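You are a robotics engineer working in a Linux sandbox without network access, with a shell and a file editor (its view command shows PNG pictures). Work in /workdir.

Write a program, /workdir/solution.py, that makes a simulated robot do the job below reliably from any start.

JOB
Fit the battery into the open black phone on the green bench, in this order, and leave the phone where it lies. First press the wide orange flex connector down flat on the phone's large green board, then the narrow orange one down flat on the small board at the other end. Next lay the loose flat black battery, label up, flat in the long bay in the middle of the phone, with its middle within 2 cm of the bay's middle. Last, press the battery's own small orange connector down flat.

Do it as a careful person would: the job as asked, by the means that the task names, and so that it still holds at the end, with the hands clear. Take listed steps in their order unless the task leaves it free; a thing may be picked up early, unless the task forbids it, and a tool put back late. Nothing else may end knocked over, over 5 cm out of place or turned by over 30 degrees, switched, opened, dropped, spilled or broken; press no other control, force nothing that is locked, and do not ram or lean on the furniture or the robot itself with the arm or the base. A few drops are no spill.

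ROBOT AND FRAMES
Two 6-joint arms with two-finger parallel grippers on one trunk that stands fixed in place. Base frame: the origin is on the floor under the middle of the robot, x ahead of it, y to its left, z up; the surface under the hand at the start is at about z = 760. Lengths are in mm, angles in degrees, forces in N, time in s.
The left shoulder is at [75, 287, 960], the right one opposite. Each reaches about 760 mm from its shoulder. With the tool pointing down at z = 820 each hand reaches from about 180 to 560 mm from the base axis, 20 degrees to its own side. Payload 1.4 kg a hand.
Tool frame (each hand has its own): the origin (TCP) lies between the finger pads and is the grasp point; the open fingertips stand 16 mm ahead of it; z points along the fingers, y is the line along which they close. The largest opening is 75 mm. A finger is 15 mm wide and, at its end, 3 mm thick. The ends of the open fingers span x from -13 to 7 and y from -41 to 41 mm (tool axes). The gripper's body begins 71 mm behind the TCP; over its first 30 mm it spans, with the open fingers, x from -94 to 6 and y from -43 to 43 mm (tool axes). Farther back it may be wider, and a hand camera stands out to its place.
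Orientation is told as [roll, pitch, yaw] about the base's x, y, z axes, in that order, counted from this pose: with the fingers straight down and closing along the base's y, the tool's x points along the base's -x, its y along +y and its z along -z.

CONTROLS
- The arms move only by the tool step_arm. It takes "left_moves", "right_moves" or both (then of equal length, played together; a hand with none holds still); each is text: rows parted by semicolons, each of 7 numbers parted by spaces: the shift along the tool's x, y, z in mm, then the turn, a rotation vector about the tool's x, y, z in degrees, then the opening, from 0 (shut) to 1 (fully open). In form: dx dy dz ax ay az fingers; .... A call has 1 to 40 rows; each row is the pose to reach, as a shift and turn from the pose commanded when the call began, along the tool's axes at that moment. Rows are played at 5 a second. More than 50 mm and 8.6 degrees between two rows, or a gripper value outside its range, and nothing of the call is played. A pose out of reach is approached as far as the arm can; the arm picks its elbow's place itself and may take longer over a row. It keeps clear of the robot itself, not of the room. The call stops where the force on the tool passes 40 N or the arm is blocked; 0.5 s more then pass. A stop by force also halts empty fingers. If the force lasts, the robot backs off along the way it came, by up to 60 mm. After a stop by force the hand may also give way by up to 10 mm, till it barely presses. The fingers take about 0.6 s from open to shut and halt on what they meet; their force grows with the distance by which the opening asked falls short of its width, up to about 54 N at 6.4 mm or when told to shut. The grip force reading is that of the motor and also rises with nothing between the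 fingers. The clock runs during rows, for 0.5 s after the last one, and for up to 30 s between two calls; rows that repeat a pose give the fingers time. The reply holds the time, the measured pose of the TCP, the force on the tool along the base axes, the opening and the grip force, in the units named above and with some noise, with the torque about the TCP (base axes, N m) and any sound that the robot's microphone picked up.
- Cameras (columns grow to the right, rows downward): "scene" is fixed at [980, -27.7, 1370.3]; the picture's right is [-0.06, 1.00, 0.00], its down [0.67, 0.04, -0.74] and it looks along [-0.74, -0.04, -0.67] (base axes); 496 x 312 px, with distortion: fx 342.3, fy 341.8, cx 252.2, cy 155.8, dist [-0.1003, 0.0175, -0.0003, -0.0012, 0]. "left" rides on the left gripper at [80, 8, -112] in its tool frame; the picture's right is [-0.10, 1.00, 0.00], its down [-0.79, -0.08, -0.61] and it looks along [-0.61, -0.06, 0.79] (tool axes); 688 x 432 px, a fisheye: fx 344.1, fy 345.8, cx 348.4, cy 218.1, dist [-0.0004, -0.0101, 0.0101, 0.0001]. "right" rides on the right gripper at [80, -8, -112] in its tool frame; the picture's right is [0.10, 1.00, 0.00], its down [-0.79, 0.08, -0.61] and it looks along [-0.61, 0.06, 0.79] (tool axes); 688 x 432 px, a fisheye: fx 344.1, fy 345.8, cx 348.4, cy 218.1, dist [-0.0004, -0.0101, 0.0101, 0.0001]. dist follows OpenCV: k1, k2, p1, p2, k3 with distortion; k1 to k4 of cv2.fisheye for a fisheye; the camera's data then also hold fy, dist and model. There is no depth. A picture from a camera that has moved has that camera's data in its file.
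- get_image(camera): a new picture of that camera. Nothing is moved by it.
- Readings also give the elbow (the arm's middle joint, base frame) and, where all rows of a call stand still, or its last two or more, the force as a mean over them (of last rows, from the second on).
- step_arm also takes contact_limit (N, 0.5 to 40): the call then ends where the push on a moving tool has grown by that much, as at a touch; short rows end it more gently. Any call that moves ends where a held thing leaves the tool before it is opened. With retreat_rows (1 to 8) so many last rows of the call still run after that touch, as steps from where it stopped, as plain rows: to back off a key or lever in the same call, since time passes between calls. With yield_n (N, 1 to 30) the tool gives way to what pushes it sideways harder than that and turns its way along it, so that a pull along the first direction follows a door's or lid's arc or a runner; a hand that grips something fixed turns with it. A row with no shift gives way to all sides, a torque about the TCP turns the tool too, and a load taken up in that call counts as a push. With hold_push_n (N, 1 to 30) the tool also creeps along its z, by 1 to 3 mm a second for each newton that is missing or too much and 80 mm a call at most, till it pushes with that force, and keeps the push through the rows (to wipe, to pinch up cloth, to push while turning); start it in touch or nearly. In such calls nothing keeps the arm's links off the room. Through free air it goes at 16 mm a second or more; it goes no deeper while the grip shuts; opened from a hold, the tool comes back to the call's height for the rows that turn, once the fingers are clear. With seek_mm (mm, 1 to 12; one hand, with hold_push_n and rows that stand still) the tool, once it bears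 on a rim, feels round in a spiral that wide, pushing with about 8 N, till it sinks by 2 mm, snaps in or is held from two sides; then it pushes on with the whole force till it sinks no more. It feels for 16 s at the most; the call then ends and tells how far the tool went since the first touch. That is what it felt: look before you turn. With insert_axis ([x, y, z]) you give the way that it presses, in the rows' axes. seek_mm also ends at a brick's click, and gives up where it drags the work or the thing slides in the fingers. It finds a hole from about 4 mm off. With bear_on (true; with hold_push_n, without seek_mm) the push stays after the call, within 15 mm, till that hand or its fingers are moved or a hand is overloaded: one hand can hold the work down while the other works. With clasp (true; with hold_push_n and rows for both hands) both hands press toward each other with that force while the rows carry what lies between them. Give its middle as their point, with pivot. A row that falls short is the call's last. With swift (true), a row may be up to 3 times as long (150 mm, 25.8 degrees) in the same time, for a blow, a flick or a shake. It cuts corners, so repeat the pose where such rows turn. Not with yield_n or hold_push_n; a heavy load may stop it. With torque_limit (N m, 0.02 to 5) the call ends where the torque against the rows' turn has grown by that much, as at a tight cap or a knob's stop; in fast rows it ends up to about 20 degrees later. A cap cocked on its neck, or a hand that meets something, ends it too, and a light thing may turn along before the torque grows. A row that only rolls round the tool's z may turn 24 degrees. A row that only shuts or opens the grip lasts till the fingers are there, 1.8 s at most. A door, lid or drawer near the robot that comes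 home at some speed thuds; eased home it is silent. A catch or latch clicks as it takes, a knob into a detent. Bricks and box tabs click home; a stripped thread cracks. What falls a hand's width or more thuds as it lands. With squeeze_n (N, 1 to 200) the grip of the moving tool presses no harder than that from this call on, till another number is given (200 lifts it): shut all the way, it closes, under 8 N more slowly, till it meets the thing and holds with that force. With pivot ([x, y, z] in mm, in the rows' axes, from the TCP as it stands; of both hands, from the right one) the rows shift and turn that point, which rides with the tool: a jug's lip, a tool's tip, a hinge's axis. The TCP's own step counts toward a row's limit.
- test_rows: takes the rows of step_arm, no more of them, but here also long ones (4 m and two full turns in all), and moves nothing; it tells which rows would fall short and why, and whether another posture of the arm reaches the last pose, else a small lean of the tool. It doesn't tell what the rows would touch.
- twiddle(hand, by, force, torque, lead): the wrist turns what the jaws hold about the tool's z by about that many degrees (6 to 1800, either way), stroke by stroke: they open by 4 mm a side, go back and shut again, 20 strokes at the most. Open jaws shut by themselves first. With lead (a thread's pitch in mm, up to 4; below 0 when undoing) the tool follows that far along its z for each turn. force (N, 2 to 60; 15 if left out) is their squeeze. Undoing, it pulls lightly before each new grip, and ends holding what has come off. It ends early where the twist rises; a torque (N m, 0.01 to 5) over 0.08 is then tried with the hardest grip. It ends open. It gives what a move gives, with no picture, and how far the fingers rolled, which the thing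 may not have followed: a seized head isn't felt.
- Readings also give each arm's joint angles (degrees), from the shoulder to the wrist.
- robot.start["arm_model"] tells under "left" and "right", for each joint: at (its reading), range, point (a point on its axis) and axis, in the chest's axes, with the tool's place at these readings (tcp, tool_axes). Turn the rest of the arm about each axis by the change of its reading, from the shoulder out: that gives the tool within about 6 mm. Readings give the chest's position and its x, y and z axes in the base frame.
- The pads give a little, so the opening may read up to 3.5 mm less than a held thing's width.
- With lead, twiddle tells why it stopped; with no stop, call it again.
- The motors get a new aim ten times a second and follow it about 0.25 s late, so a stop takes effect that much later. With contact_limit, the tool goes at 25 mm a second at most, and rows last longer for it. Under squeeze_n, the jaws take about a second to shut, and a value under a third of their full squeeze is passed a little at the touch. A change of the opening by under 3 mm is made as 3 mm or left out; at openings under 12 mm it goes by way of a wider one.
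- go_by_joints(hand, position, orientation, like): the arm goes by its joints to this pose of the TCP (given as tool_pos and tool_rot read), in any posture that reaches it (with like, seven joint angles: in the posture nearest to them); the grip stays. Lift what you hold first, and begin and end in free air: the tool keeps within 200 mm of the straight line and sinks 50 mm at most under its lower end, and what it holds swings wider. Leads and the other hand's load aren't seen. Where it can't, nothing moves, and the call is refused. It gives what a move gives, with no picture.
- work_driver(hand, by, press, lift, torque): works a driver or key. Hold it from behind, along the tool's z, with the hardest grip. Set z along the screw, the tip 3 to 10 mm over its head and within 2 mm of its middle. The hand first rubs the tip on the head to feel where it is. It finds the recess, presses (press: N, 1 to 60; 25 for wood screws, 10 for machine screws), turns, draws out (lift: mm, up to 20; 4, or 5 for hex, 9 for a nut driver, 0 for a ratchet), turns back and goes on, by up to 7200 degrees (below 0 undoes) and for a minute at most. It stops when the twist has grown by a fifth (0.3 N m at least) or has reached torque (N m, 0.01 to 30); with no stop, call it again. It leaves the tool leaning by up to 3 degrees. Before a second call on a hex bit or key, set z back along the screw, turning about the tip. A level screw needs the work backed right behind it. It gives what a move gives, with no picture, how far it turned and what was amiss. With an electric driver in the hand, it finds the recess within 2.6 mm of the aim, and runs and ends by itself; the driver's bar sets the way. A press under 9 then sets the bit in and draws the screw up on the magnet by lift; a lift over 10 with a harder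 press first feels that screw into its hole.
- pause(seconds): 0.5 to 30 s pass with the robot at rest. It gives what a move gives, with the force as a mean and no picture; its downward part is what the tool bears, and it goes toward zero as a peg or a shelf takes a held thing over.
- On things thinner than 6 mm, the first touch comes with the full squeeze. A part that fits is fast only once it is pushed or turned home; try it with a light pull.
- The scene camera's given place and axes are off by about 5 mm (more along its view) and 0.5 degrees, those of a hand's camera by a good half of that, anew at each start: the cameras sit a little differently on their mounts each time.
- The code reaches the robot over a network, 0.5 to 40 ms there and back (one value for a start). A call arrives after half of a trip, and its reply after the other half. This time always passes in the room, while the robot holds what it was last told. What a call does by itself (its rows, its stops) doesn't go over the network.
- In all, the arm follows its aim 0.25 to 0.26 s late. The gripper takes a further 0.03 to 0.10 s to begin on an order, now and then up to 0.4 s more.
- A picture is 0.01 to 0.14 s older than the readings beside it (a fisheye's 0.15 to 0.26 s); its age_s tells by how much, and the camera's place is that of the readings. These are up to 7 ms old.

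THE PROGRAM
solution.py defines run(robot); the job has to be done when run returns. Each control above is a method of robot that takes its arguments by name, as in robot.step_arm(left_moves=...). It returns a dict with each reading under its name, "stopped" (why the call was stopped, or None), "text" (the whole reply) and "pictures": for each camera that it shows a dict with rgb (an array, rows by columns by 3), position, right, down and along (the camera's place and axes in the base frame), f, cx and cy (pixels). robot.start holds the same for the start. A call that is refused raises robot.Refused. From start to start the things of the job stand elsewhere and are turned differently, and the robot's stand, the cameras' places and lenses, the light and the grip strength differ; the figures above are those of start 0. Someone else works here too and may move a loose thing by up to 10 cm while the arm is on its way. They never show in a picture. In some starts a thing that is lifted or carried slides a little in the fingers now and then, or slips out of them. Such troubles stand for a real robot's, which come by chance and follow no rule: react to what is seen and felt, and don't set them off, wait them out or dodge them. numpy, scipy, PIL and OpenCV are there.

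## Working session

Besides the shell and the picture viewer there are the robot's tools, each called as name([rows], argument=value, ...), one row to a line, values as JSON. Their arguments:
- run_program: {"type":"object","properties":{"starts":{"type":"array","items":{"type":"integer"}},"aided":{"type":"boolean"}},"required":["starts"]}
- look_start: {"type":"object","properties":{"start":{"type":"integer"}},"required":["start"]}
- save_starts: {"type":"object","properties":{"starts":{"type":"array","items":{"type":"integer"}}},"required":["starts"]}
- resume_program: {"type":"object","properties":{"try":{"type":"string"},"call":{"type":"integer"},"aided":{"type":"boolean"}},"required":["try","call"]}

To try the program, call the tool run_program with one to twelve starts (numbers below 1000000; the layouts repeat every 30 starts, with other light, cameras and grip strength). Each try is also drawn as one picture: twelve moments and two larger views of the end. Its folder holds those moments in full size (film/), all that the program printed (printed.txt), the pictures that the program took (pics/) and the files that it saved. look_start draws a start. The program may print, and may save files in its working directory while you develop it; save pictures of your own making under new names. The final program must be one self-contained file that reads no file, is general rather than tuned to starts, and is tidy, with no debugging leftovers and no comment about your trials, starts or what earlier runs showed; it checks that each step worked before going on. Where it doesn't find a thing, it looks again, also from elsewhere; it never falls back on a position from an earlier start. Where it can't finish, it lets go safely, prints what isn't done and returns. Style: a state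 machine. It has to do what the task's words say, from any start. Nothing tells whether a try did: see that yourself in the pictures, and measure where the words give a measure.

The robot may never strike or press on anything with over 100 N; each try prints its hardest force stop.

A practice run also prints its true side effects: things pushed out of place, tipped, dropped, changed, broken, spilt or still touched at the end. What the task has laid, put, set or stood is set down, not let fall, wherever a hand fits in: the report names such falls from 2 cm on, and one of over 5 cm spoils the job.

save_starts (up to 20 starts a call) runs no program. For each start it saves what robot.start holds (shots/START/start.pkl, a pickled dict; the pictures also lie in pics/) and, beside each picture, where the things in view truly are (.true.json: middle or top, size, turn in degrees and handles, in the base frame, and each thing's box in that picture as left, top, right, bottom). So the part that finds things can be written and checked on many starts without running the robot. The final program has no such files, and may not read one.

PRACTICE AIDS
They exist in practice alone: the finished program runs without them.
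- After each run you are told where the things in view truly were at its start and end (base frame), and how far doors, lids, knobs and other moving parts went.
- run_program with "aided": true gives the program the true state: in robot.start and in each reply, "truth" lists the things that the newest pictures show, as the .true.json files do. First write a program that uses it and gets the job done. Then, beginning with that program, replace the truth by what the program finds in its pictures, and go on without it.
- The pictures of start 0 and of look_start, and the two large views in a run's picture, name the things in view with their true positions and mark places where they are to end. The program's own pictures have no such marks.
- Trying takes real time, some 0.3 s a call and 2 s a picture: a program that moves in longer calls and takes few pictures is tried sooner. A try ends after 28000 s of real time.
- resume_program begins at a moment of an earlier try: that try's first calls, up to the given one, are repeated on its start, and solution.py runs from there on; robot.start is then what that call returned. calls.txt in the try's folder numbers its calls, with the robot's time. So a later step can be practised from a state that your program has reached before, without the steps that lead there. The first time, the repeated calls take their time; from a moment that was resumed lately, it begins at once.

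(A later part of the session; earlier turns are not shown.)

run_program(starts=[266,296,410,411,412,413,414,415,416,417,418,419])

```text
start 266: the program ran to its end; ended at 140 s after 119 calls; force stops 0; side effects: none; picture: runs/035_start266/film.png
truly, at the start (base frame, mm): wide flex connector middle [465.0, -71.0, 770.0], turned to 24.1 degrees (shut 0.0, open 100.0); narrow flex connector middle [397.0, -148.0, 770.0], turned to 22.0 degrees (shut 0.0, open 100.0); phone battery middle [507.0, 38.0, 762.0], turned -135.0 degrees; open black phone middle [437.0, -96.0, 766.0], turned -136.0 degrees; insulating tape roll middle [341.0, -296.0, 768.0], turned -135.0 degrees; charging board middle [382.0, -141.0, 767.0], turned -136.0 degrees; antenna lead middle [251.0, -192.0, 761.0]; pry stick middle [344.0, -332.0, 762.0], turned -29.0 degrees; screw tray middle [268.0, -345.0, 769.0], turned -135.0 degrees; packed screen guard middle [440.0, -94.0, 761.0], turned -136.0 degrees; cross-head precision screwdriver middle [335.0, -441.0, 767.0], turned -140.0 degrees; main board middle [478.0, -57.0, 768.0], turned -138.0 degrees; station power switch middle [591.0, -96.0, 859.0], turned to -11.0 degrees (shut -11.0, open 11.0); star precision screwdriver middle [358.0, -469.0, 767.0], turned -136.0 degrees; opening pick middle [257.0, -441.0, 761.0], turned -135.0 degrees; air dial middle [584.0, -92.0, 800.0], turned to 135.0 degrees (shut 0.0, open 270.0)
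truly, at the end (base frame, mm): wide flex connector middle [465.0, -71.0, 768.0], turned to 1.4 degrees (shut 0.0, open 100.0); narrow flex connector middle [397.0, -149.0, 768.0], turned to 1.5 degrees (shut 0.0, open 100.0); phone battery middle [426.0, -106.0, 769.0], turned -137.0 degrees; open black phone middle [437.0, -96.0, 766.0], turned -136.0 degrees; battery connector middle [479.0, -88.0, 769.0], turned to -0.0 degrees (shut 0.0, open 100.0); station power switch middle [591.0, -96.0, 859.0], turned to -11.0 degrees (shut -11.0, open 11.0); main board middle [478.0, -58.0, 767.0], turned -138.0 degrees; air dial middle [584.0, -92.0, 800.0], turned to 135.0 degrees (shut 0.0, open 270.0); packed screen guard middle [440.0, -94.0, 761.0], turned -136.0 degrees; heat dial middle [619.0, -57.0, 800.0], turned to 135.0 degrees (shut 0.0, open 270.0); charging board middle [382.0, -141.0, 767.0], turned -136.0 degrees; front camera module middle [402.0, -189.0, 762.0], turned -136.0 degrees; hot air station middle [723.0, -141.0, 844.0], turned -135.0 degrees; insulating tape roll middle [341.0, -296.0, 768.0], turned -135.0 degrees; antenna lead middle [251.0, -192.0, 761.0]; back cover middle [590.0, -322.0, 761.0], turned -132.0 degrees
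truly, parts that move: wide flex connector turns from 0 (shut) to 100 (open) degrees: 24.1 at the start, 1.2 to 24.1 on the way, 1.4 at the end; narrow flex connector turns from 0 (shut) to 100 (open) degrees: 22 at the start, 0.3 to 22 on the way, 1.5 at the end; station power switch turns from -11 (shut) to 11 (open) degrees: -11 at the start, -11 to -11 on the way, -11 at the end; air dial turns from 0 (shut) to 270 (open) degrees: 135 at the start, 135 to 135 on the way, 135 at the end; spare socket switch turns from -11 (shut) to 11 (open) degrees: -11 at the start, -11 to -11 on the way, -11 at the end; heat dial turns from 0 (shut) to 270 (open) degrees: 135 at the start, 135 to 135 on the way, 135 at the end; charger socket switch turns from -11 (shut) to 11 (open) degrees: 11 at the start, 11 to 11 on the way, 11 at the end; tweezer arm turns from 0 (shut) to 4 (open) degrees: -0 at the start, -0 to -0 on the way, -0 at the end
The battery is fitted.

start 296: the program ran to its end; ended at 145 s after 126 calls; force stops 0; side effects: none; picture: runs/035_start296/film.png
truly, at the start (base frame, mm): wide flex connector middle [465.0, -71.0, 770.0], turned to 24.1 degrees (shut 0.0, open 100.0); narrow flex connector middle [397.0, -148.0, 770.0], turned to 22.0 degrees (shut 0.0, open 100.0); phone battery middle [507.0, 38.0, 762.0], turned -135.0 degrees; open black phone middle [437.0, -96.0, 766.0], turned -136.0 degrees; USB plug middle [446.0, 223.0, 745.0], turned -47.0 degrees; phone charger middle [478.0, 253.0, 745.0], turned -47.0 degrees; charger socket switch middle [450.0, 301.0, 739.0], turned to 11.0 degrees (shut -11.0, open 11.0); spare socket switch middle [435.0, 317.0, 739.0], turned to -11.0 degrees (shut -11.0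, open 11.0); antenna lead middle [251.0, -192.0, 761.0]; charging board middle [382.0, -141.0, 767.0], turned -136.0 degrees; insulating tape roll middle [341.0, -296.0, 768.0], turned -135.0 degrees; front camera module middle [402.0, -189.0, 762.0], turned -135.0 degrees; main board middle [478.0, -57.0, 768.0], turned -138.0 degrees; screw tray middle [268.0, -345.0, 769.0], turned -135.0 degrees; pry stick middle [344.0, -332.0, 762.0], turned -29.0 degrees; packed screen guard middle [440.0, -94.0, 761.0], turned -136.0 degrees
truly, at the end (base frame, mm): wide flex connector middle [465.0, -71.0, 768.0], turned to 1.4 degrees (shut 0.0, open 100.0); narrow flex connector middle [397.0, -149.0, 768.0], turned to 1.5 degrees (shut 0.0, open 100.0); phone battery middle [427.0, -106.0, 769.0], turned -137.0 degrees; open black phone middle [437.0, -96.0, 766.0], turned -136.0 degrees; battery connector middle [480.0, -88.0, 769.0], turned to -0.0 degrees (shut 0.0, open 100.0); station power switch middle [591.0, -96.0, 859.0], turned to -11.0 degrees (shut -11.0, open 11.0); main board middle [478.0, -58.0, 767.0], turned -138.0 degrees; air dial middle [584.0, -92.0, 800.0], turned to 135.0 degrees (shut 0.0, open 270.0); packed screen guard middle [440.0, -94.0, 761.0], turned -137.0 degrees; heat dial middle [619.0, -57.0, 800.0], turned to 135.0 degrees (shut 0.0, open 270.0); charging board middle [382.0, -141.0, 767.0], turned -136.0 degrees; front camera module middle [402.0, -189.0, 762.0], turned -135.0 degrees; hot air station middle [723.0, -141.0, 844.0], turned -135.0 degrees; insulating tape roll middle [341.0, -296.0, 768.0], turned -135.0 degrees; antenna lead middle [251.0, -192.0, 761.0]; back cover middle [590.0, -322.0, 761.0], turned -132.0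 degrees
truly, parts that move: wide flex connector turns from 0 (shut) to 100 (open) degrees: 24.1 at the start, 1.2 to 24.1 on the way, 1.4 at the end; narrow flex connector turns from 0 (shut) to 100 (open) degrees: 22 at the start, 0.5 to 22 on the way, 1.5 at the end; charger socket switch turns from -11 (shut) to 11 (open) degrees: 11 at the start, 11 to 11 on the way, 11 at the end; spare socket switch turns from -11 (shut) to 11 (open) degrees: -11 at the start, -11 to -11 on the way, -11 at the end; station power switch turns from -11 (shut) to 11 (open) degrees: -11 at the start, -11 to -11 on the way, -11 at the end; air dial turns from 0 (shut) to 270 (open) degrees: 135 at the start, 135 to 135 on the way, 135 at the end; heat dial turns from 0 (shut) to 270 (open) degrees: 135 at the start, 135 to 135 on the way, 135 at the end; tweezer arm turns from 0 (shut) to 4 (open) degrees: -0 at the start, -0 to -0 on the way, -0 at the end
The battery is fitted.

start 410: the program ran to its end; ended at 186 s after 163 calls; force stops 0; side effects: none; picture: runs/035_start410/film.png
truly, at the start (base frame, mm): wide flex connector middle [500.0, -36.0, 770.0], turned to 24.1 degrees (shut 0.0, open 100.0); narrow flex connector middle [433.0, -113.0, 770.0], turned to 22.0 degrees (shut 0.0, open 100.0); phone battery middle [603.0, 16.0, 762.0], turned -135.0 degrees; open black phone middle [473.0, -61.0, 766.0], turned -136.0 degrees; antenna lead middle [286.0, -157.0, 761.0]; charging board middle [417.0, -106.0, 767.0], turned -136.0 degrees; insulating tape roll middle [376.0, -261.0, 768.0], turned -135.0 degrees; packed screen guard middle [475.0, -59.0, 761.0], turned -136.0 degrees; main board middle [513.0, -22.0, 768.0], turned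 -138.0 degrees; screw tray middle [303.0, -310.0, 769.0], turned -135.0 degrees; pry stick middle [379.0, -297.0, 762.0], turned -29.0 degrees; USB plug middle [481.0, 258.0, 745.0], turned -47.0 degrees; phone charger middle [513.0, 288.0, 745.0], turned -47.0 degrees; station power switch middle [627.0, -61.0, 859.0], turned to -11.0 degrees (shut -11.0, open 11.0); opening pick middle [293.0, -405.0, 761.0], turned -135.0 degrees; cross-head precision screwdriver middle [370.0, -406.0, 767.0], turned -140.0 degrees
truly, at the end (base frame, mm): wide flex connector middle [500.0, -36.0, 768.0], turned to 1.4 degrees (shut 0.0, open 100.0); narrow flex connector middle [432.0, -113.0, 768.0], turned to 1.5 degrees (shut 0.0, open 100.0); phone battery middle [462.0, -71.0, 769.0], turned -137.0 degrees; open black phone middle [473.0, -61.0, 766.0], turned -136.0 degrees; battery connector middle [515.0, -53.0, 769.0], turned to -0.0 degrees (shut 0.0, open 100.0); station power switch middle [627.0, -61.0, 859.0], turned to -11.0 degrees (shut -11.0, open 11.0); main board middle [513.0, -22.0, 767.0], turned -138.0 degrees; air dial middle [619.0, -56.0, 800.0], turned to 135.0 degrees (shut 0.0, open 270.0); packed screen guard middle [475.0, -59.0, 761.0], turned -136.0 degrees; heat dial middle [654.0, -21.0, 800.0], turned to 135.0 degrees (shut 0.0, open 270.0); charging board middle [417.0, -105.0, 767.0], turned -136.0 degrees; front camera module middle [438.0, -154.0, 762.0], turned -135.0 degrees; hot air station middle [759.0, -105.0, 844.0], turned -135.0 degrees; insulating tape roll middle [376.0, -261.0, 768.0], turned -135.0 degrees; antenna lead middle [286.0, -157.0, 761.0]; back cover middle [626.0, -286.0, 761.0], turned -132.0 degrees
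truly, parts that move: wide flex connector turns from 0 (shut) to 100 (open) degrees: 24.1 at the start, 1.2 to 24.1 on the way, 1.4 at the end; narrow flex connector turns from 0 (shut) to 100 (open) degrees: 22 at the start, 0.3 to 22 on the way, 1.5 at the end; station power switch turns from -11 (shut) to 11 (open) degrees: -11 at the start, -11 to -11 on the way, -11 at the end; spare socket switch turns from -11 (shut) to 11 (open) degrees: -11 at the start, -11 to -11 on the way, -11 at the end; charger socket switch turns from -11 (shut) to 11 (open) degrees: 11 at the start, 11 to 11 on the way, 11 at the end; air dial turns from 0 (shut) to 270 (open) degrees: 135 at the start, 135 to 135 on the way, 135 at the end; heat dial turns from 0 (shut) to 270 (open) degrees: 135 at the start, 135 to 135 on the way, 135 at the end; tweezer arm turns from 0 (shut) to 4 (open) degrees: -0 at the start, -0 to -0 on the way, -0 at the end
The battery is fitted.

start 411: the program ran to its end; ended at 157 s after 131 calls; force stops 0; side effects: none; picture: runs/035_start411/film.png
truly, at the start (base frame, mm): wide flex connector middle [465.0, -1.0, 770.0], turned to 24.1 degrees (shut 0.0, open 100.0); narrow flex connector middle [397.0, -78.0, 770.0], turned to 22.0 degrees (shut 0.0, open 100.0); phone battery middle [548.0, 148.0, 762.0], turned -135.0 degrees; open black phone middle [437.0, -25.0, 766.0], turned -136.0 degrees; USB plug middle [446.0, 293.0, 745.0], turned -47.0 degrees; antenna lead middle [251.0, -122.0, 761.0]; charging board middle [382.0, -70.0, 767.0], turned -136.0 degrees; insulating tape roll middle [341.0, -226.0, 768.0], turned -135.0 degrees; front camera module middle [402.0, -118.0, 762.0], turned -135.0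 degrees; phone charger middle [478.0, 323.0, 745.0], turned -47.0 degrees; main board middle [478.0, 14.0, 768.0], turned -138.0 degrees; pry stick middle [344.0, -261.0, 762.0], turned -29.0 degrees; screw tray middle [268.0, -274.0, 769.0], turned -135.0 degrees; packed screen guard middle [440.0, -23.0, 761.0], turned -136.0 degrees; charger socket switch middle [450.0, 372.0, 739.0], turned to 11.0 degrees (shut -11.0, open 11.0); spare socket switch middle [435.0, 388.0, 739.0], turned to -11.0 degrees (shut -11.0, open 11.0)
truly, at the end (base frame, mm): wide flex connector middle [464.0, -1.0, 768.0], turned to 1.4 degrees (shut 0.0, open 100.0); narrow flex connector middle [396.0, -79.0, 768.0], turned to 1.5 degrees (shut 0.0, open 100.0); phone battery middle [425.0, -36.0, 769.0], turned -137.0 degrees; open black phone middle [436.0, -26.0, 766.0], turned -136.0 degrees; battery connector middle [478.0, -19.0, 769.0], turned to -0.0 degrees (shut 0.0, open 100.0); station power switch middle [591.0, -26.0, 859.0], turned to -11.0 degrees (shut -11.0, open 11.0); main board middle [477.0, 13.0, 767.0], turned -138.0 degrees; packed screen guard middle [439.0, -23.0, 761.0], turned -136.0 degrees; air dial middle [584.0, -21.0, 800.0], turned to 135.0 degrees (shut 0.0, open 270.0); charging board middle [381.0, -71.0, 767.0], turned -136.0 degrees; heat dial middle [619.0, 14.0, 800.0], turned to 135.0 degrees (shut 0.0, open 270.0); front camera module middle [402.0, -118.0, 762.0], turned -136.0 degrees; hot air station middle [723.0, -70.0, 844.0], turned -135.0 degrees; insulating tape roll middle [341.0, -226.0, 768.0], turned -135.0 degrees; antenna lead middle [251.0, -122.0, 761.0]; back cover middle [590.0, -251.0, 761.0], turned -132.0 degrees
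truly, parts that move: wide flex connector turns from 0 (shut) to 100 (open) degrees: 24.1 at the start, 1.2 to 24.1 on the way, 1.4 at the end; narrow flex connector turns from 0 (shut) to 100 (open) degrees: 22 at the start, 0.3 to 22 on the way, 1.5 at the end; charger socket switch turns from -11 (shut) to 11 (open) degrees: 11 at the start, 11 to 11 on the way, 11 at the end; spare socket switch turns from -11 (shut) to 11 (open) degrees: -11 at the start, -11 to -11 on the way, -11 at the end; station power switch turns from -11 (shut) to 11 (open) degrees: -11 at the start, -11 to -11 on the way, -11 at the end; air dial turns from 0 (shut) to 270 (open) degrees: 135 at the start, 135 to 135 on the way, 135 at the end; heat dial turns from 0 (shut) to 270 (open) degrees: 135 at the start, 135 to 135 on the way, 135 at the end; tweezer arm turns from 0 (shut) to 4 (open) degrees: -0 at the start, -0 to -0 on the way, -0 at the end
The battery is fitted.

start 412: the program ran to its end; ended at 163 s after 133 calls; force stops 0; side effects: none; picture: runs/035_start412/film.png
truly, at the start (base frame, mm): wide flex connector middle [465.0, -142.0, 770.0], turned to 24.1 degrees (shut 0.0, open 100.0); narrow flex connector middle [397.0, -219.0, 770.0], turned to 22.0 degrees (shut 0.0, open 100.0); phone battery middle [564.0, 2.0, 762.0], turned -135.0 degrees; open black phone middle [437.0, -167.0, 766.0], turned -136.0 degrees; antenna lead middle [251.0, -263.0, 761.0]; charging board middle [382.0, -212.0, 767.0], turned -136.0 degrees; insulating tape roll middle [341.0, -367.0, 768.0], turned -135.0 degrees; packed screen guard middle [440.0, -165.0, 761.0], turned -136.0 degrees; pry stick middle [344.0, -403.0, 762.0], turned -29.0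 degrees; screw tray middle [268.0, -416.0, 769.0], turned -135.0 degrees; main board middle [478.0, -128.0, 768.0], turned -138.0 degrees; USB plug middle [446.0, 152.0, 745.0], turned -47.0 degrees; station power switch middle [591.0, -167.0, 859.0], turned to -11.0 degrees (shut -11.0, open 11.0); cross-head precision screwdriver middle [335.0, -512.0, 767.0], turned -140.0 degrees; phone charger middle [478.0, 182.0, 745.0], turned -47.0 degrees; air dial middle [584.0, -163.0, 800.0], turned to 135.0 degrees (shut 0.0, open 270.0)
truly, at the end (base frame, mm): wide flex connector middle [466.0, -141.0, 768.0], turned to 1.4 degrees (shut 0.0, open 100.0); narrow flex connector middle [397.0, -219.0, 768.0], turned to 1.6 degrees (shut 0.0, open 100.0); phone battery middle [427.0, -177.0, 769.0], turned -137.0 degrees; open black phone middle [438.0, -166.0, 766.0], turned -136.0 degrees; battery connector middle [480.0, -159.0, 769.0], turned to -0.0 degrees (shut 0.0, open 100.0); station power switch middle [591.0, -167.0, 859.0], turned to -11.0 degrees (shut -11.0, open 11.0); main board middle [479.0, -128.0, 767.0], turned -138.0 degrees; air dial middle [584.0, -163.0, 800.0], turned to 135.0 degrees (shut 0.0, open 270.0); packed screen guard middle [440.0, -165.0, 761.0], turned -136.0 degrees; heat dial middle [619.0, -128.0, 800.0], turned to 135.0 degrees (shut 0.0, open 270.0); charging board middle [383.0, -211.0, 767.0], turned -136.0 degrees; front camera module middle [402.0, -260.0, 762.0], turned -135.0 degrees; hot air station middle [723.0, -211.0, 844.0], turned -135.0 degrees; insulating tape roll middle [341.0, -367.0, 768.0], turned -135.0 degrees; antenna lead middle [251.0, -263.0, 761.0]; back cover middle [590.0, -392.0, 761.0], turned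 -132.0 degrees
truly, parts that move: wide flex connector turns from 0 (shut) to 100 (open) degrees: 24.1 at the start, 1.2 to 24.1 on the way, 1.4 at the end; narrow flex connector turns from 0 (shut) to 100 (open) degrees: 22 at the start, 0.3 to 22 on the way, 1.6 at the end; station power switch turns from -11 (shut) to 11 (open) degrees: -11 at the start, -11 to -11 on the way, -11 at the end; air dial turns from 0 (shut) to 270 (open) degrees: 135 at the start, 135 to 135 on the way, 135 at the end; spare socket switch turns from -11 (shut) to 11 (open) degrees: -11 at the start, -11 to -11 on the way, -11 at the end; charger socket switch turns from -11 (shut) to 11 (open) degrees: 11 at the start, 11 to 11 on the way, 11 at the end; heat dial turns from 0 (shut) to 270 (open) degrees: 135 at the start, 135 to 135 on the way, 135 at the end; tweezer arm turns from 0 (shut) to 4 (open) degrees: -0 at the start, -0 to -0 on the way, -0 at the end
Trouble at grasp_battery: a move ended early (stopped in row 5 (right hand): the held thing left the tool; the commanded pose is now the measured one).
The battery is fitted.

start 413: the program ran to its end; ended at 130 s after 109 calls; force stops 0; side effects: none; picture: runs/035_start413/film.png
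truly, at the start (base frame, mm): wide flex connector middle [429.0, -107.0, 770.0], turned to 24.1 degrees (shut 0.0, open 100.0); narrow flex connector middle [362.0, -184.0, 770.0], turned to 22.0 degrees (shut 0.0, open 100.0); phone battery middle [486.0, 4.0, 762.0], turned -135.0 degrees; open black phone middle [402.0, -131.0, 766.0], turned -136.0 degrees; charging board middle [346.0, -176.0, 767.0], turned -136.0 degrees; front camera module middle [367.0, -225.0, 762.0], turned -135.0 degrees; packed screen guard middle [404.0, -129.0, 761.0], turned -136.0 degrees; main board middle [442.0, -93.0, 768.0], turned -138.0 degrees; antenna lead middle [215.0, -228.0, 761.0]; station power switch middle [556.0, -132.0, 859.0], turned to -11.0 degrees (shut -11.0, open 11.0); insulating tape roll middle [306.0, -332.0, 768.0], turned -135.0 degrees; air dial middle [549.0, -127.0, 800.0], turned to 135.0 degrees (shut 0.0, open 270.0); pry stick middle [309.0, -367.0, 762.0], turned -29.0 degrees; heat dial middle [584.0, -92.0, 800.0], turned to 135.0 degrees (shut 0.0, open 270.0); screw tray middle [233.0, -380.0, 769.0], turned -135.0 degrees; USB plug middle [410.0, 187.0, 745.0], turned -47.0 degrees
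truly, at the end (base frame, mm): wide flex connector middle [431.0, -106.0, 768.0], turned to 1.4 degrees (shut 0.0, open 100.0); narrow flex connector middle [362.0, -184.0, 768.0], turned to 1.5 degrees (shut 0.0, open 100.0); phone battery middle [392.0, -141.0, 769.0], turned -136.0 degrees; open black phone middle [403.0, -131.0, 766.0], turned -136.0 degrees; battery connector middle [445.0, -122.0, 769.0], turned to -0.0 degrees (shut 0.0, open 100.0); station power switch middle [556.0, -132.0, 859.0], turned to -11.0 degrees (shut -11.0, open 11.0); main board middle [443.0, -93.0, 767.0], turned -139.0 degrees; air dial middle [549.0, -127.0, 800.0], turned to 135.0 degrees (shut 0.0, open 270.0); packed screen guard middle [405.0, -129.0, 761.0], turned -137.0 degrees; heat dial middle [584.0, -92.0, 800.0], turned to 135.0 degrees (shut 0.0, open 270.0); charging board middle [347.0, -176.0, 767.0], turned -136.0 degrees; front camera module middle [367.0, -225.0, 762.0], turned -135.0 degrees; hot air station middle [688.0, -176.0, 844.0], turned -135.0 degrees; insulating tape roll middle [306.0, -332.0, 768.0], turned -135.0 degrees; antenna lead middle [215.0, -228.0, 761.0]; back cover middle [555.0, -357.0, 761.0], turned -132.0 degrees
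truly, parts that move: wide flex connector turns from 0 (shut) to 100 (open) degrees: 24.1 at the start, 1.2 to 24.1 on the way, 1.4 at the end; narrow flex connector turns from 0 (shut) to 100 (open) degrees: 22 at the start, 0.8 to 22 on the way, 1.5 at the end; station power switch turns from -11 (shut) to 11 (open) degrees: -11 at the start, -11 to -11 on the way, -11 at the end; air dial turns from 0 (shut) to 270 (open) degrees: 135 at the start, 135 to 135 on the way, 135 at the end; heat dial turns from 0 (shut) to 270 (open) degrees: 135 at the start, 135 to 135 on the way, 135 at the end; spare socket switch turns from -11 (shut) to 11 (open) degrees: -11 at the start, -11 to -11 on the way, -11 at the end; charger socket switch turns from -11 (shut) to 11 (open) degrees: 11 at the start, 11 to 11 on the way, 11 at the end; tweezer arm turns from 0 (shut) to 4 (open) degrees: -0 at the start, -0 to -0 on the way, -0 at the end
The battery is fitted.

start 414: the program ran to its end; ended at 157 s after 130 calls; force stops 0; side effects: none; picture: runs/035_start414/film.png
truly, at the start (base frame, mm): wide flex connector middle [465.0, -71.0, 770.0], turned to 24.1 degrees (shut 0.0, open 100.0); narrow flex connector middle [397.0, -148.0, 770.0], turned to 22.0 degrees (shut 0.0, open 100.0); phone battery middle [557.0, 45.0, 762.0], turned -135.0 degrees; open black phone middle [437.0, -96.0, 766.0], turned -136.0 degrees; antenna lead middle [251.0, -192.0, 761.0]; charging board middle [382.0, -141.0, 767.0], turned -136.0 degrees; insulating tape roll middle [341.0, -296.0, 768.0], turned -135.0 degrees; packed screen guard middle [440.0, -94.0, 761.0], turned -136.0 degrees; pry stick middle [344.0, -332.0, 762.0], turned -29.0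 degrees; screw tray middle [268.0, -345.0, 769.0], turned -135.0 degrees; main board middle [478.0, -57.0, 768.0], turned -138.0 degrees; USB plug middle [446.0, 223.0, 745.0], turned -47.0 degrees; station power switch middle [591.0, -96.0, 859.0], turned to -11.0 degrees (shut -11.0, open 11.0); cross-head precision screwdriver middle [335.0, -441.0, 767.0], turned -140.0 degrees; air dial middle [584.0, -92.0, 800.0], turned to 135.0 degrees (shut 0.0, open 270.0); opening pick middle [257.0, -441.0, 761.0], turned -135.0 degrees
truly, at the end (base frame, mm): wide flex connector middle [466.0, -70.0, 768.0], turned to 1.4 degrees (shut 0.0, open 100.0); narrow flex connector middle [398.0, -148.0, 768.0], turned to 1.5 degrees (shut 0.0, open 100.0); phone battery middle [428.0, -106.0, 769.0], turned -137.0 degrees; open black phone middle [439.0, -95.0, 766.0], turned -136.0 degrees; battery connector middle [481.0, -88.0, 769.0], turned to -0.0 degrees (shut 0.0, open 100.0); station power switch middle [591.0, -96.0, 859.0], turned to -11.0 degrees (shut -11.0, open 11.0); main board middle [479.0, -57.0, 767.0], turned -138.0 degrees; power key middle [479.0, -110.0, 766.0], slid to -0.0 (shut 0.0, open 1.0); air dial middle [584.0, -92.0, 800.0], turned to 135.0 degrees (shut 0.0, open 270.0); packed screen guard middle [440.0, -94.0, 761.0], turned -136.0 degrees; heat dial middle [619.0, -57.0, 800.0], turned to 135.0 degrees (shut 0.0, open 270.0); charging board middle [383.0, -140.0, 767.0], turned -136.0 degrees; front camera module middle [402.0, -189.0, 762.0], turned -135.0 degrees; hot air station middle [723.0, -141.0, 844.0], turned -135.0 degrees; insulating tape roll middle [341.0, -296.0, 768.0], turned -135.0 degrees; antenna lead middle [251.0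, -192.0, 761.0]
truly, parts that move: wide flex connector turns from 0 (shut) to 100 (open) degrees: 24.1 at the start, 1.2 to 24.1 on the way, 1.4 at the end; narrow flex connector turns from 0 (shut) to 100 (open) degrees: 22 at the start, 0.2 to 22 on the way, 1.5 at the end; station power switch turns from -11 (shut) to 11 (open) degrees: -11 at the start, -11 to -11 on the way, -11 at the end; air dial turns from 0 (shut) to 270 (open) degrees: 135 at the start, 135 to 135 on the way, 135 at the end; spare socket switch turns from -11 (shut) to 11 (open) degrees: -11 at the start, -11 to -11 on the way, -11 at the end; charger socket switch turns from -11 (shut) to 11 (open) degrees: 11 at the start, 11 to 11 on the way, 11 at the end; heat dial turns from 0 (shut) to 270 (open) degrees: 135 at the start, 135 to 135 on the way, 135 at the end; tweezer arm turns from 0 (shut) to 4 (open) degrees: -0 at the start, -0 to -0 on the way, -0 at the end
The battery is fitted.

start 415: the program ran to its end; ended at 184 s after 154 calls; force stops 0; side effects: none; picture: runs/035_start415/film.png
truly, at the start (base frame, mm): wide flex connector middle [465.0, -71.0, 770.0], turned to 24.1 degrees (shut 0.0, open 100.0); narrow flex connector middle [397.0, -148.0, 770.0], turned to 22.0 degrees (shut 0.0, open 100.0); phone battery middle [543.0, 79.0, 762.0], turned -135.0 degrees; open black phone middle [438.0, -96.0, 766.0], turned -136.0 degrees; charging board middle [382.0, -141.0, 767.0], turned -136.0 degrees; antenna lead middle [251.0, -192.0, 761.0]; packed screen guard middle [440.0, -94.0, 761.0], turned -136.0 degrees; USB plug middle [446.0, 223.0, 745.0], turned -47.0 degrees; insulating tape roll middle [341.0, -296.0, 768.0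], turned -135.0 degrees; phone charger middle [478.0, 253.0, 745.0], turned -47.0 degrees; main board middle [478.0, -57.0, 768.0], turned -138.0 degrees; charger socket switch middle [450.0, 301.0, 739.0], turned to 11.0 degrees (shut -11.0, open 11.0); spare socket switch middle [435.0, 317.0, 739.0], turned to -11.0 degrees (shut -11.0, open 11.0); pry stick middle [344.0, -332.0, 762.0], turned -29.0 degrees; screw tray middle [268.0, -345.0, 769.0], turned -135.0 degrees; air dial middle [584.0, -92.0, 800.0], turned to 135.0 degrees (shut 0.0, open 270.0)
truly, at the end (base frame, mm): wide flex connector middle [465.0, -71.0, 768.0], turned to 1.4 degrees (shut 0.0, open 100.0); narrow flex connector middle [397.0, -149.0, 768.0], turned to 1.5 degrees (shut 0.0, open 100.0); phone battery middle [427.0, -106.0, 769.0], turned -136.0 degrees; open black phone middle [437.0, -96.0, 766.0], turned -136.0 degrees; battery connector middle [479.0, -87.0, 769.0], turned to -0.0 degrees (shut 0.0, open 100.0); station power switch middle [591.0, -96.0, 859.0], turned to -11.0 degrees (shut -11.0, open 11.0); main board middle [478.0, -57.0, 767.0], turned -138.0 degrees; air dial middle [584.0, -92.0, 800.0], turned to 135.0 degrees (shut 0.0, open 270.0); packed screen guard middle [440.0, -94.0, 761.0], turned -136.0 degrees; heat dial middle [619.0, -57.0, 800.0], turned to 135.0 degrees (shut 0.0, open 270.0); charging board middle [382.0, -141.0, 767.0], turned -136.0 degrees; front camera module middle [402.0, -189.0, 762.0], turned -136.0 degrees; hot air station middle [723.0, -141.0, 844.0], turned -135.0 degrees; insulating tape roll middle [341.0, -296.0, 768.0], turned -135.0 degrees; antenna lead middle [251.0, -192.0, 761.0]; back cover middle [590.0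, -322.0, 761.0], turned -132.0 degrees
truly, parts that move: wide flex connector turns from 0 (shut) to 100 (open) degrees: 24.1 at the start, 1.2 to 24.1 on the way, 1.4 at the end; narrow flex connector turns from 0 (shut) to 100 (open) degrees: 22 at the start, 0.3 to 22 on the way, 1.5 at the end; charger socket switch turns from -11 (shut) to 11 (open) degrees: 11 at the start, 11 to 11 on the way, 11 at the end; spare socket switch turns from -11 (shut) to 11 (open) degrees: -11 at the start, -11 to -11 on the way, -11 at the end; air dial turns from 0 (shut) to 270 (open) degrees: 135 at the start, 135 to 135 on the way, 135 at the end; heat dial turns from 0 (shut) to 270 (open) degrees: 135 at the start, 135 to 135 on the way, 135 at the end; station power switch turns from -11 (shut) to 11 (open) degrees: -11 at the start, -11 to -11 on the way, -11 at the end; tweezer arm turns from 0 (shut) to 4 (open) degrees: -0 at the start, -0 to -0 on the way, -0 at the end
Trouble at grasp_battery: a move ended early (stopped in row 5 (right hand): the held thing left the tool; the commanded pose is now the measured one).
The battery is fitted.

start 416: the program ran to its end; ended at 149 s after 125 calls; force stops 0; side effects: none; picture: runs/035_start416/film.png
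truly, at the start (base frame, mm): wide flex connector middle [465.0, -71.0, 770.0], turned to 24.1 degrees (shut 0.0, open 100.0); narrow flex connector middle [397.0, -148.0, 770.0], turned to 22.0 degrees (shut 0.0, open 100.0); phone battery middle [507.0, 38.0, 762.0], turned -135.0 degrees; open black phone middle [438.0, -96.0, 766.0], turned -136.0 degrees; charging board middle [382.0, -141.0, 767.0], turned -136.0 degrees; antenna lead middle [251.0, -192.0, 761.0]; packed screen guard middle [440.0, -94.0, 761.0], turned -136.0 degrees; insulating tape roll middle [341.0, -296.0, 768.0], turned -135.0 degrees; USB plug middle [446.0, 223.0, 745.0], turned -47.0 degrees; main board middle [478.0, -57.0, 768.0], turned -138.0 degrees; pry stick middle [344.0, -332.0, 762.0], turned -29.0 degrees; phone charger middle [478.0, 253.0, 745.0], turned -47.0 degrees; station power switch middle [591.0, -96.0, 859.0], turned to -11.0 degrees (shut -11.0, open 11.0); screw tray middle [268.0, -345.0, 769.0], turned -135.0 degrees; charger socket switch middle [450.0, 301.0, 739.0], turned to 11.0 degrees (shut -11.0, open 11.0); spare socket switch middle [435.0, 317.0, 739.0], turned to -11.0 degrees (shut -11.0, open 11.0)
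truly, at the end (base frame, mm): wide flex connector middle [465.0, -71.0, 768.0], turned to 1.4 degrees (shut 0.0, open 100.0); narrow flex connector middle [397.0, -149.0, 768.0], turned to 1.5 degrees (shut 0.0, open 100.0); phone battery middle [427.0, -106.0, 769.0], turned -136.0 degrees; open black phone middle [437.0, -96.0, 766.0], turned -136.0 degrees; battery connector middle [480.0, -87.0, 769.0], turned to -0.0 degrees (shut 0.0, open 100.0); station power switch middle [591.0, -96.0, 859.0], turned to -11.0 degrees (shut -11.0, open 11.0); main board middle [478.0, -57.0, 767.0], turned -138.0 degrees; air dial middle [584.0, -92.0, 800.0], turned to 135.0 degrees (shut 0.0, open 270.0); packed screen guard middle [440.0, -94.0, 761.0], turned -136.0 degrees; heat dial middle [619.0, -57.0, 800.0], turned to 135.0 degrees (shut 0.0, open 270.0); charging board middle [382.0, -141.0, 767.0], turned -136.0 degrees; front camera module middle [402.0, -189.0, 762.0], turned -136.0 degrees; hot air station middle [723.0, -141.0, 844.0], turned -135.0 degrees; insulating tape roll middle [341.0, -296.0, 768.0], turned -135.0 degrees; antenna lead middle [251.0, -192.0, 761.0]; back cover middle [590.0, -322.0, 761.0], turned -132.0 degrees
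truly, parts that move: wide flex connector turns from 0 (shut) to 100 (open) degrees: 24.1 at the start, 1.2 to 24.1 on the way, 1.4 at the end; narrow flex connector turns from 0 (shut) to 100 (open) degrees: 22 at the start, 0.3 to 22 on the way, 1.5 at the end; station power switch turns from -11 (shut) to 11 (open) degrees: -11 at the start, -11 to -11 on the way, -11 at the end; charger socket switch turns from -11 (shut) to 11 (open) degrees: 11 at the start, 11 to 11 on the way, 11 at the end; spare socket switch turns from -11 (shut) to 11 (open) degrees: -11 at the start, -11 to -11 on the way, -11 at the end; air dial turns from 0 (shut) to 270 (open) degrees: 135 at the start, 135 to 135 on the way, 135 at the end; heat dial turns from 0 (shut) to 270 (open) degrees: 135 at the start, 135 to 135 on the way, 135 at the end; tweezer arm turns from 0 (shut) to 4 (open) degrees: -0 at the start, -0 to -0 on the way, -0 at the end
The battery is fitted.

start 417: the program ran to its end; ended at 138 s after 114 calls; force stops 0; side effects: none; picture: runs/035_start417/film.png
truly, at the start (base frame, mm): wide flex connector middle [465.0, -71.0, 770.0], turned to 24.1 degrees (shut 0.0, open 100.0); narrow flex connector middle [397.0, -148.0, 770.0], turned to 22.0 degrees (shut 0.0, open 100.0); phone battery middle [538.0, 35.0, 762.0], turned -135.0 degrees; open black phone middle [437.0, -96.0, 766.0], turned -136.0 degrees; charging board middle [382.0, -141.0, 767.0], turned -136.0 degrees; front camera module middle [402.0, -189.0, 762.0], turned -135.0 degrees; antenna lead middle [251.0, -192.0, 761.0]; insulating tape roll middle [341.0, -296.0, 768.0], turned -135.0 degrees; packed screen guard middle [440.0, -94.0, 761.0],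 turned -136.0 degrees; pry stick middle [344.0, -332.0, 762.0], turned -29.0 degrees; main board middle [478.0, -57.0, 768.0], turned -138.0 degrees; screw tray middle [268.0, -345.0, 769.0], turned -135.0 degrees; station power switch middle [591.0, -96.0, 859.0], turned to -11.0 degrees (shut -11.0, open 11.0); air dial middle [584.0, -92.0, 800.0], turned to 135.0 degrees (shut 0.0, open 270.0); cross-head precision screwdriver middle [335.0, -441.0, 767.0], turned -140.0 degrees; heat dial middle [619.0, -57.0, 800.0], turned to 135.0 degrees (shut 0.0, open 270.0)
truly, at the end (base frame, mm): wide flex connector middle [466.0, -70.0, 768.0], turned to 1.4 degrees (shut 0.0, open 100.0); narrow flex connector middle [398.0, -148.0, 768.0], turned to 1.6 degrees (shut 0.0, open 100.0); phone battery middle [427.0, -106.0, 769.0], turned -137.0 degrees; open black phone middle [439.0, -95.0, 766.0], turned -136.0 degrees; battery connector middle [480.0, -88.0, 769.0], turned to -0.0 degrees (shut 0.0, open 100.0); station power switch middle [591.0, -96.0, 859.0], turned to -11.0 degrees (shut -11.0, open 11.0); main board middle [479.0, -57.0, 767.0], turned -138.0 degrees; air dial middle [584.0, -92.0, 800.0], turned to 135.0 degrees (shut 0.0, open 270.0); packed screen guard middle [440.0, -94.0, 761.0], turned -136.0 degrees; heat dial middle [619.0, -57.0, 800.0], turned to 135.0 degrees (shut 0.0, open 270.0); charging board middle [383.0, -140.0, 767.0], turned -136.0 degrees; front camera module middle [402.0, -189.0, 762.0], turned -135.0 degrees; hot air station middle [723.0, -141.0, 844.0], turned -135.0 degrees; insulating tape roll middle [341.0, -296.0, 768.0], turned -135.0 degrees; antenna lead middle [251.0, -192.0, 761.0]; back cover middle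 [590.0, -322.0, 761.0], turned -132.0 degrees
truly, parts that move: wide flex connector turns from 0 (shut) to 100 (open) degrees: 24.1 at the start, 1.2 to 24.1 on the way, 1.4 at the end; narrow flex connector turns from 0 (shut) to 100 (open) degrees: 22 at the start, 0.3 to 22 on the way, 1.6 at the end; station power switch turns from -11 (shut) to 11 (open) degrees: -11 at the start, -11 to -11 on the way, -11 at the end; air dial turns from 0 (shut) to 270 (open) degrees: 135 at the start, 135 to 135 on the way, 135 at the end; heat dial turns from 0 (shut) to 270 (open) degrees: 135 at the start, 135 to 135 on the way, 135 at the end; spare socket switch turns from -11 (shut) to 11 (open) degrees: -11 at the start, -11 to -11 on the way, -11 at the end; charger socket switch turns from -11 (shut) to 11 (open) degrees: 11 at the start, 11 to 11 on the way, 11 at the end; tweezer arm turns from 0 (shut) to 4 (open) degrees: -0 at the start, -0 to -0 on the way, -0 at the end
The battery is fitted.

start 418: the program ran to its end; ended at 160 s after 141 calls; force stops 0; side effects: none; picture: runs/035_start418/film.png
truly, at the start (base frame, mm): wide flex connector middle [429.0, -107.0, 770.0], turned to 24.1 degrees (shut 0.0, open 100.0); narrow flex connector middle [362.0, -184.0, 770.0], turned to 22.0 degrees (shut 0.0, open 100.0); phone battery middle [547.0, -52.0, 762.0], turned -135.0 degrees; open black phone middle [402.0, -131.0, 766.0], turned -136.0 degrees; USB plug middle [410.0, 187.0, 745.0], turned -47.0 degrees; main board middle [442.0, -93.0, 768.0], turned -138.0 degrees; insulating tape roll middle [306.0, -332.0, 768.0], turned -135.0 degrees; front camera module middle [367.0, -225.0, 762.0], turned -135.0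 degrees; packed screen guard middle [404.0, -129.0, 761.0], turned -136.0 degrees; charging board middle [346.0, -176.0, 767.0], turned -136.0 degrees; antenna lead middle [215.0, -228.0, 761.0]; phone charger middle [442.0, 217.0, 745.0], turned -47.0 degrees; pry stick middle [309.0, -367.0, 762.0], turned -29.0 degrees; screw tray middle [233.0, -380.0, 769.0], turned -135.0 degrees; charger socket switch middle [415.0, 266.0, 739.0], turned to 11.0 degrees (shut -11.0, open 11.0); spare socket switch middle [400.0, 282.0, 739.0], turned to -11.0 degrees (shut -11.0, open 11.0)
truly, at the end (base frame, mm): wide flex connector middle [431.0, -105.0, 768.0], turned to 1.4 degrees (shut 0.0, open 100.0); narrow flex connector middle [363.0, -183.0, 768.0], turned to 1.5 degrees (shut 0.0, open 100.0); phone battery middle [393.0, -141.0, 769.0], turned -136.0 degrees; open black phone middle [404.0, -131.0, 766.0], turned -136.0 degrees; battery connector middle [445.0, -122.0, 769.0], turned to 0.0 degrees (shut 0.0, open 100.0); station power switch middle [556.0, -132.0, 859.0], turned to -11.0 degrees (shut -11.0, open 11.0); main board middle [444.0, -92.0, 767.0], turned -138.0 degrees; packed screen guard middle [405.0, -129.0, 761.0], turned -136.0 degrees; air dial middle [549.0, -127.0, 800.0], turned to 135.0 degrees (shut 0.0, open 270.0); heat dial middle [584.0, -92.0, 800.0], turned to 135.0 degrees (shut 0.0, open 270.0); charging board middle [348.0, -176.0, 767.0], turned -136.0 degrees; front camera module middle [367.0, -225.0, 762.0], turned -135.0 degrees; hot air station middle [688.0, -176.0, 844.0], turned -135.0 degrees; insulating tape roll middle [306.0, -332.0, 768.0], turned -135.0 degrees; antenna lead middle [215.0, -228.0, 761.0];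 back cover middle [555.0, -357.0, 761.0], turned -132.0 degrees
truly, parts that move: wide flex connector turns from 0 (shut) to 100 (open) degrees: 24.1 at the start, 1.2 to 24.1 on the way, 1.4 at the end; narrow flex connector turns from 0 (shut) to 100 (open) degrees: 22 at the start, 0.5 to 22 on the way, 1.5 at the end; charger socket switch turns from -11 (shut) to 11 (open) degrees: 11 at the start, 11 to 11 on the way, 11 at the end; spare socket switch turns from -11 (shut) to 11 (open) degrees: -11 at the start, -11 to -11 on the way, -11 at the end; air dial turns from 0 (shut) to 270 (open) degrees: 135 at the start, 135 to 135 on the way, 135 at the end; station power switch turns from -11 (shut) to 11 (open) degrees: -11 at the start, -11 to -11 on the way, -11 at the end; tweezer arm turns from 0 (shut) to 4 (open) degrees: -0 at the start, -0 to -0 on the way, -0 at the end; heat dial turns from 0 (shut) to 270 (open) degrees: 135 at the start, 135 to 135 on the way, 135 at the end
The battery is fitted.

start 419: the program ran to its end; ended at 166 s after 134 calls; force stops 0; side effects: none; picture: runs/035_start419/film.png
truly, at the start (base frame, mm): wide flex connector middle [465.0, -1.0, 770.0], turned to 24.1 degrees (shut 0.0, open 100.0); narrow flex connector middle [397.0, -78.0, 770.0], turned to 22.0 degrees (shut 0.0, open 100.0); phone battery middle [552.0, 111.0, 762.0], turned -135.0 degrees; open black phone middle [437.0, -25.0, 766.0], turned -136.0 degrees; charging board middle [382.0, -70.0, 767.0], turned -136.0 degrees; antenna lead middle [251.0, -122.0, 761.0]; packed screen guard middle [440.0, -23.0, 761.0], turned -136.0 degrees; insulating tape roll middle [341.0, -226.0, 768.0], turned -135.0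 degrees; main board middle [478.0, 14.0, 768.0], turned -138.0 degrees; pry stick middle [344.0, -261.0, 762.0], turned -29.0 degrees; screw tray middle [268.0, -274.0, 769.0], turned -135.0 degrees; station power switch middle [591.0, -26.0, 859.0], turned to -11.0 degrees (shut -11.0, open 11.0); air dial middle [584.0, -21.0, 800.0], turned to 135.0 degrees (shut 0.0, open 270.0); USB plug middle [446.0, 293.0, 745.0], turned -47.0 degrees; cross-head precision screwdriver middle [335.0, -370.0, 767.0], turned -140.0 degrees; phone charger middle [478.0, 323.0, 745.0], turned -47.0 degrees
truly, at the end (base frame, mm): wide flex connector middle [466.0, 1.0, 768.0], turned to 1.4 degrees (shut 0.0, open 100.0); narrow flex connector middle [398.0, -77.0, 768.0], turned to 1.5 degrees (shut 0.0, open 100.0); phone battery middle [428.0, -34.0, 769.0], turned -137.0 degrees; open black phone middle [438.0, -24.0, 766.0], turned -136.0 degrees; battery connector middle [481.0, -17.0, 769.0], turned to -0.0 degrees (shut 0.0, open 100.0); station power switch middle [591.0, -26.0, 859.0], turned to -11.0 degrees (shut -11.0, open 11.0); main board middle [479.0, 14.0, 767.0], turned -138.0 degrees; air dial middle [584.0, -21.0, 800.0], turned to 135.0 degrees (shut 0.0, open 270.0); packed screen guard middle [440.0, -23.0, 761.0], turned -136.0 degrees; heat dial middle [619.0, 14.0, 800.0], turned to 135.0 degrees (shut 0.0, open 270.0); charging board middle [383.0, -69.0, 767.0], turned -136.0 degrees; front camera module middle [402.0, -118.0, 762.0], turned -135.0 degrees; hot air station middle [723.0, -70.0, 844.0], turned -135.0 degrees; insulating tape roll middle [341.0, -226.0, 768.0], turned -135.0 degrees; antenna lead middle [251.0, -122.0, 761.0];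 back cover middle [590.0, -251.0, 761.0], turned -132.0 degrees
truly, parts that move: wide flex connector turns from 0 (shut) to 100 (open) degrees: 24.1 at the start, 1.2 to 24.1 on the way, 1.4 at the end; narrow flex connector turns from 0 (shut) to 100 (open) degrees: 22 at the start, 0.3 to 22 on the way, 1.5 at the end; station power switch turns from -11 (shut) to 11 (open) degrees: -11 at the start, -11 to -11 on the way, -11 at the end; air dial turns from 0 (shut) to 270 (open) degrees: 135 at the start, 135 to 135 on the way, 135 at the end; spare socket switch turns from -11 (shut) to 11 (open) degrees: -11 at the start, -11 to -11 on the way, -11 at the end; charger socket switch turns from -11 (shut) to 11 (open) degrees: 11 at the start, 11 to 11 on the way, 11 at the end; heat dial turns from 0 (shut) to 270 (open) degrees: 135 at the start, 135 to 135 on the way, 135 at the end; tweezer arm turns from 0 (shut) to 4 (open) degrees: -0 at the start, -0 to -0 on the way, -0 at the end
Trouble at grasp_battery: a move ended early (stopped in row 5 (right hand): the held thing left the tool; the commanded pose is now the measured one).
The battery is fitted.
```

View /workdir/runs/035_start412/film.png

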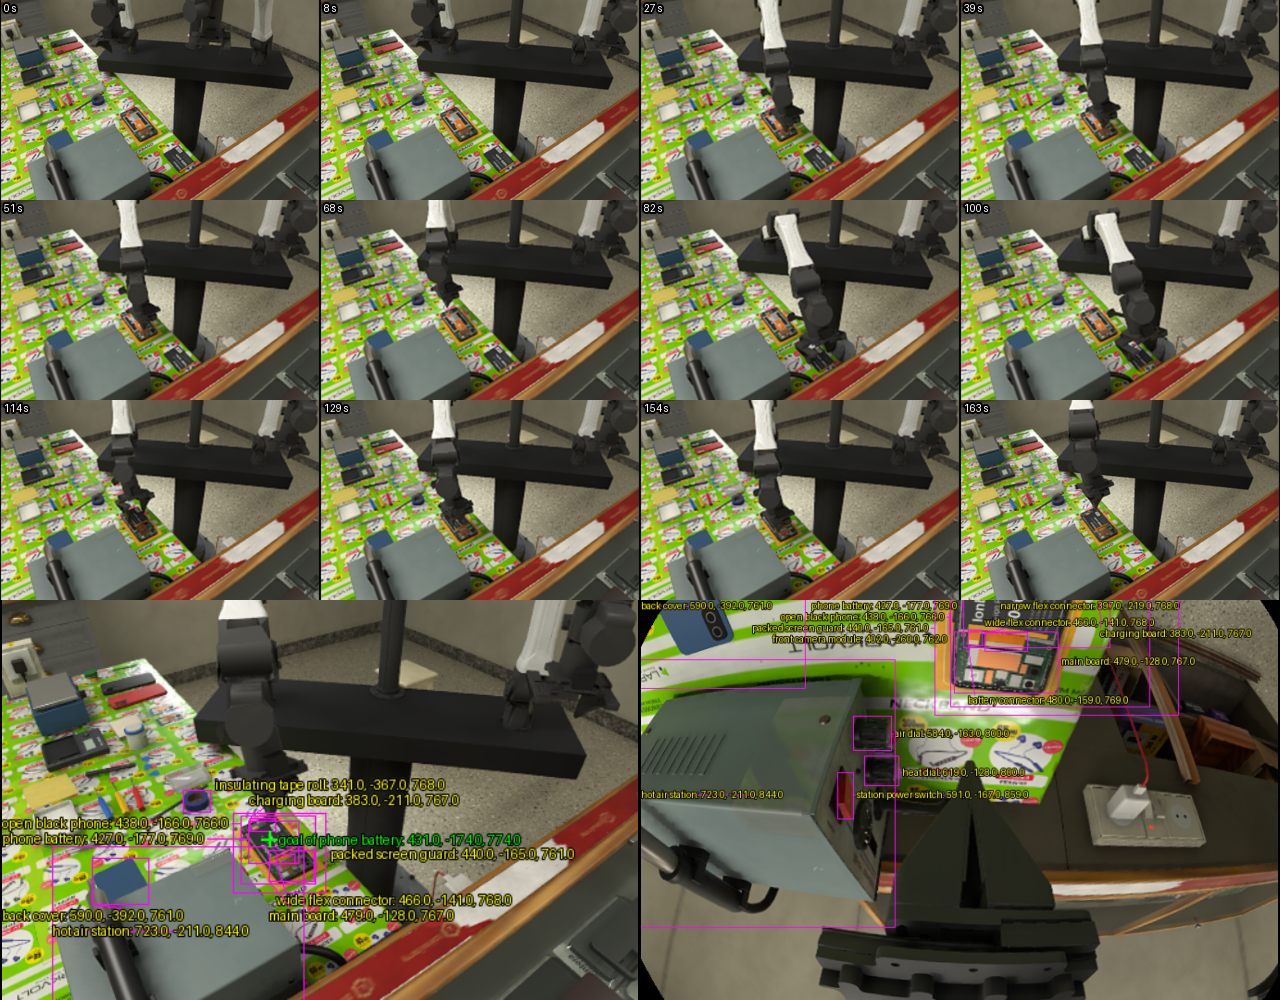

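View /workdir/runs/035_start415/film.png

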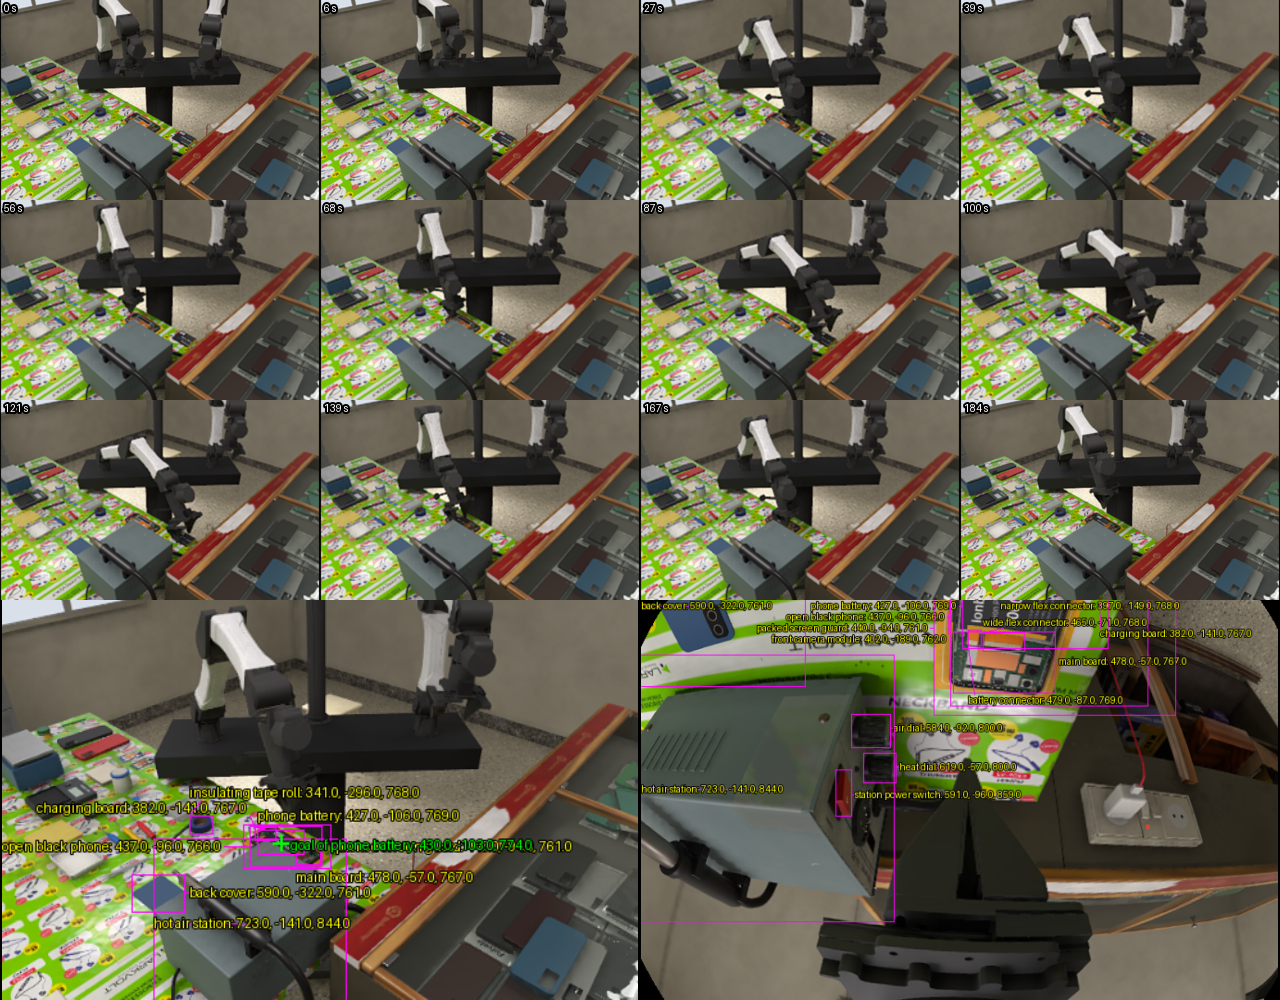

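```bash
cd /workdir && for s in 410 412 415 419; do echo "== $s"; cat runs/035_start$s/printed.txt; done; ls runs/035_start412; grep -n "left the tool" runs/035_start41[259]/calls.txt | cut -c1-300; md5sum solution.py; grep -n "#" solution.py | grep -i "start\|trial\|run\b\|earlier\|debug"
```

```text
== 410
The battery is fitted.
== 412
Trouble at grasp_battery: a move ended early (stopped in row 5 (right hand): the held thing left the tool; the commanded pose is now the measured one).
The battery is fitted.
== 415
Trouble at grasp_battery: a move ended early (stopped in row 5 (right hand): the held thing left the tool; the commanded pose is now the measured one).
The battery is fitted.
== 419
Trouble at grasp_battery: a move ended early (stopped in row 5 (right hand): the held thing left the tool; the commanded pose is now the measured one).
The battery is fitted.
calls.txt
film
film.png
pics
printed.txt
solution.py
53576c2f60866bb1f4d1c34dd3663f4c  solution.py
```

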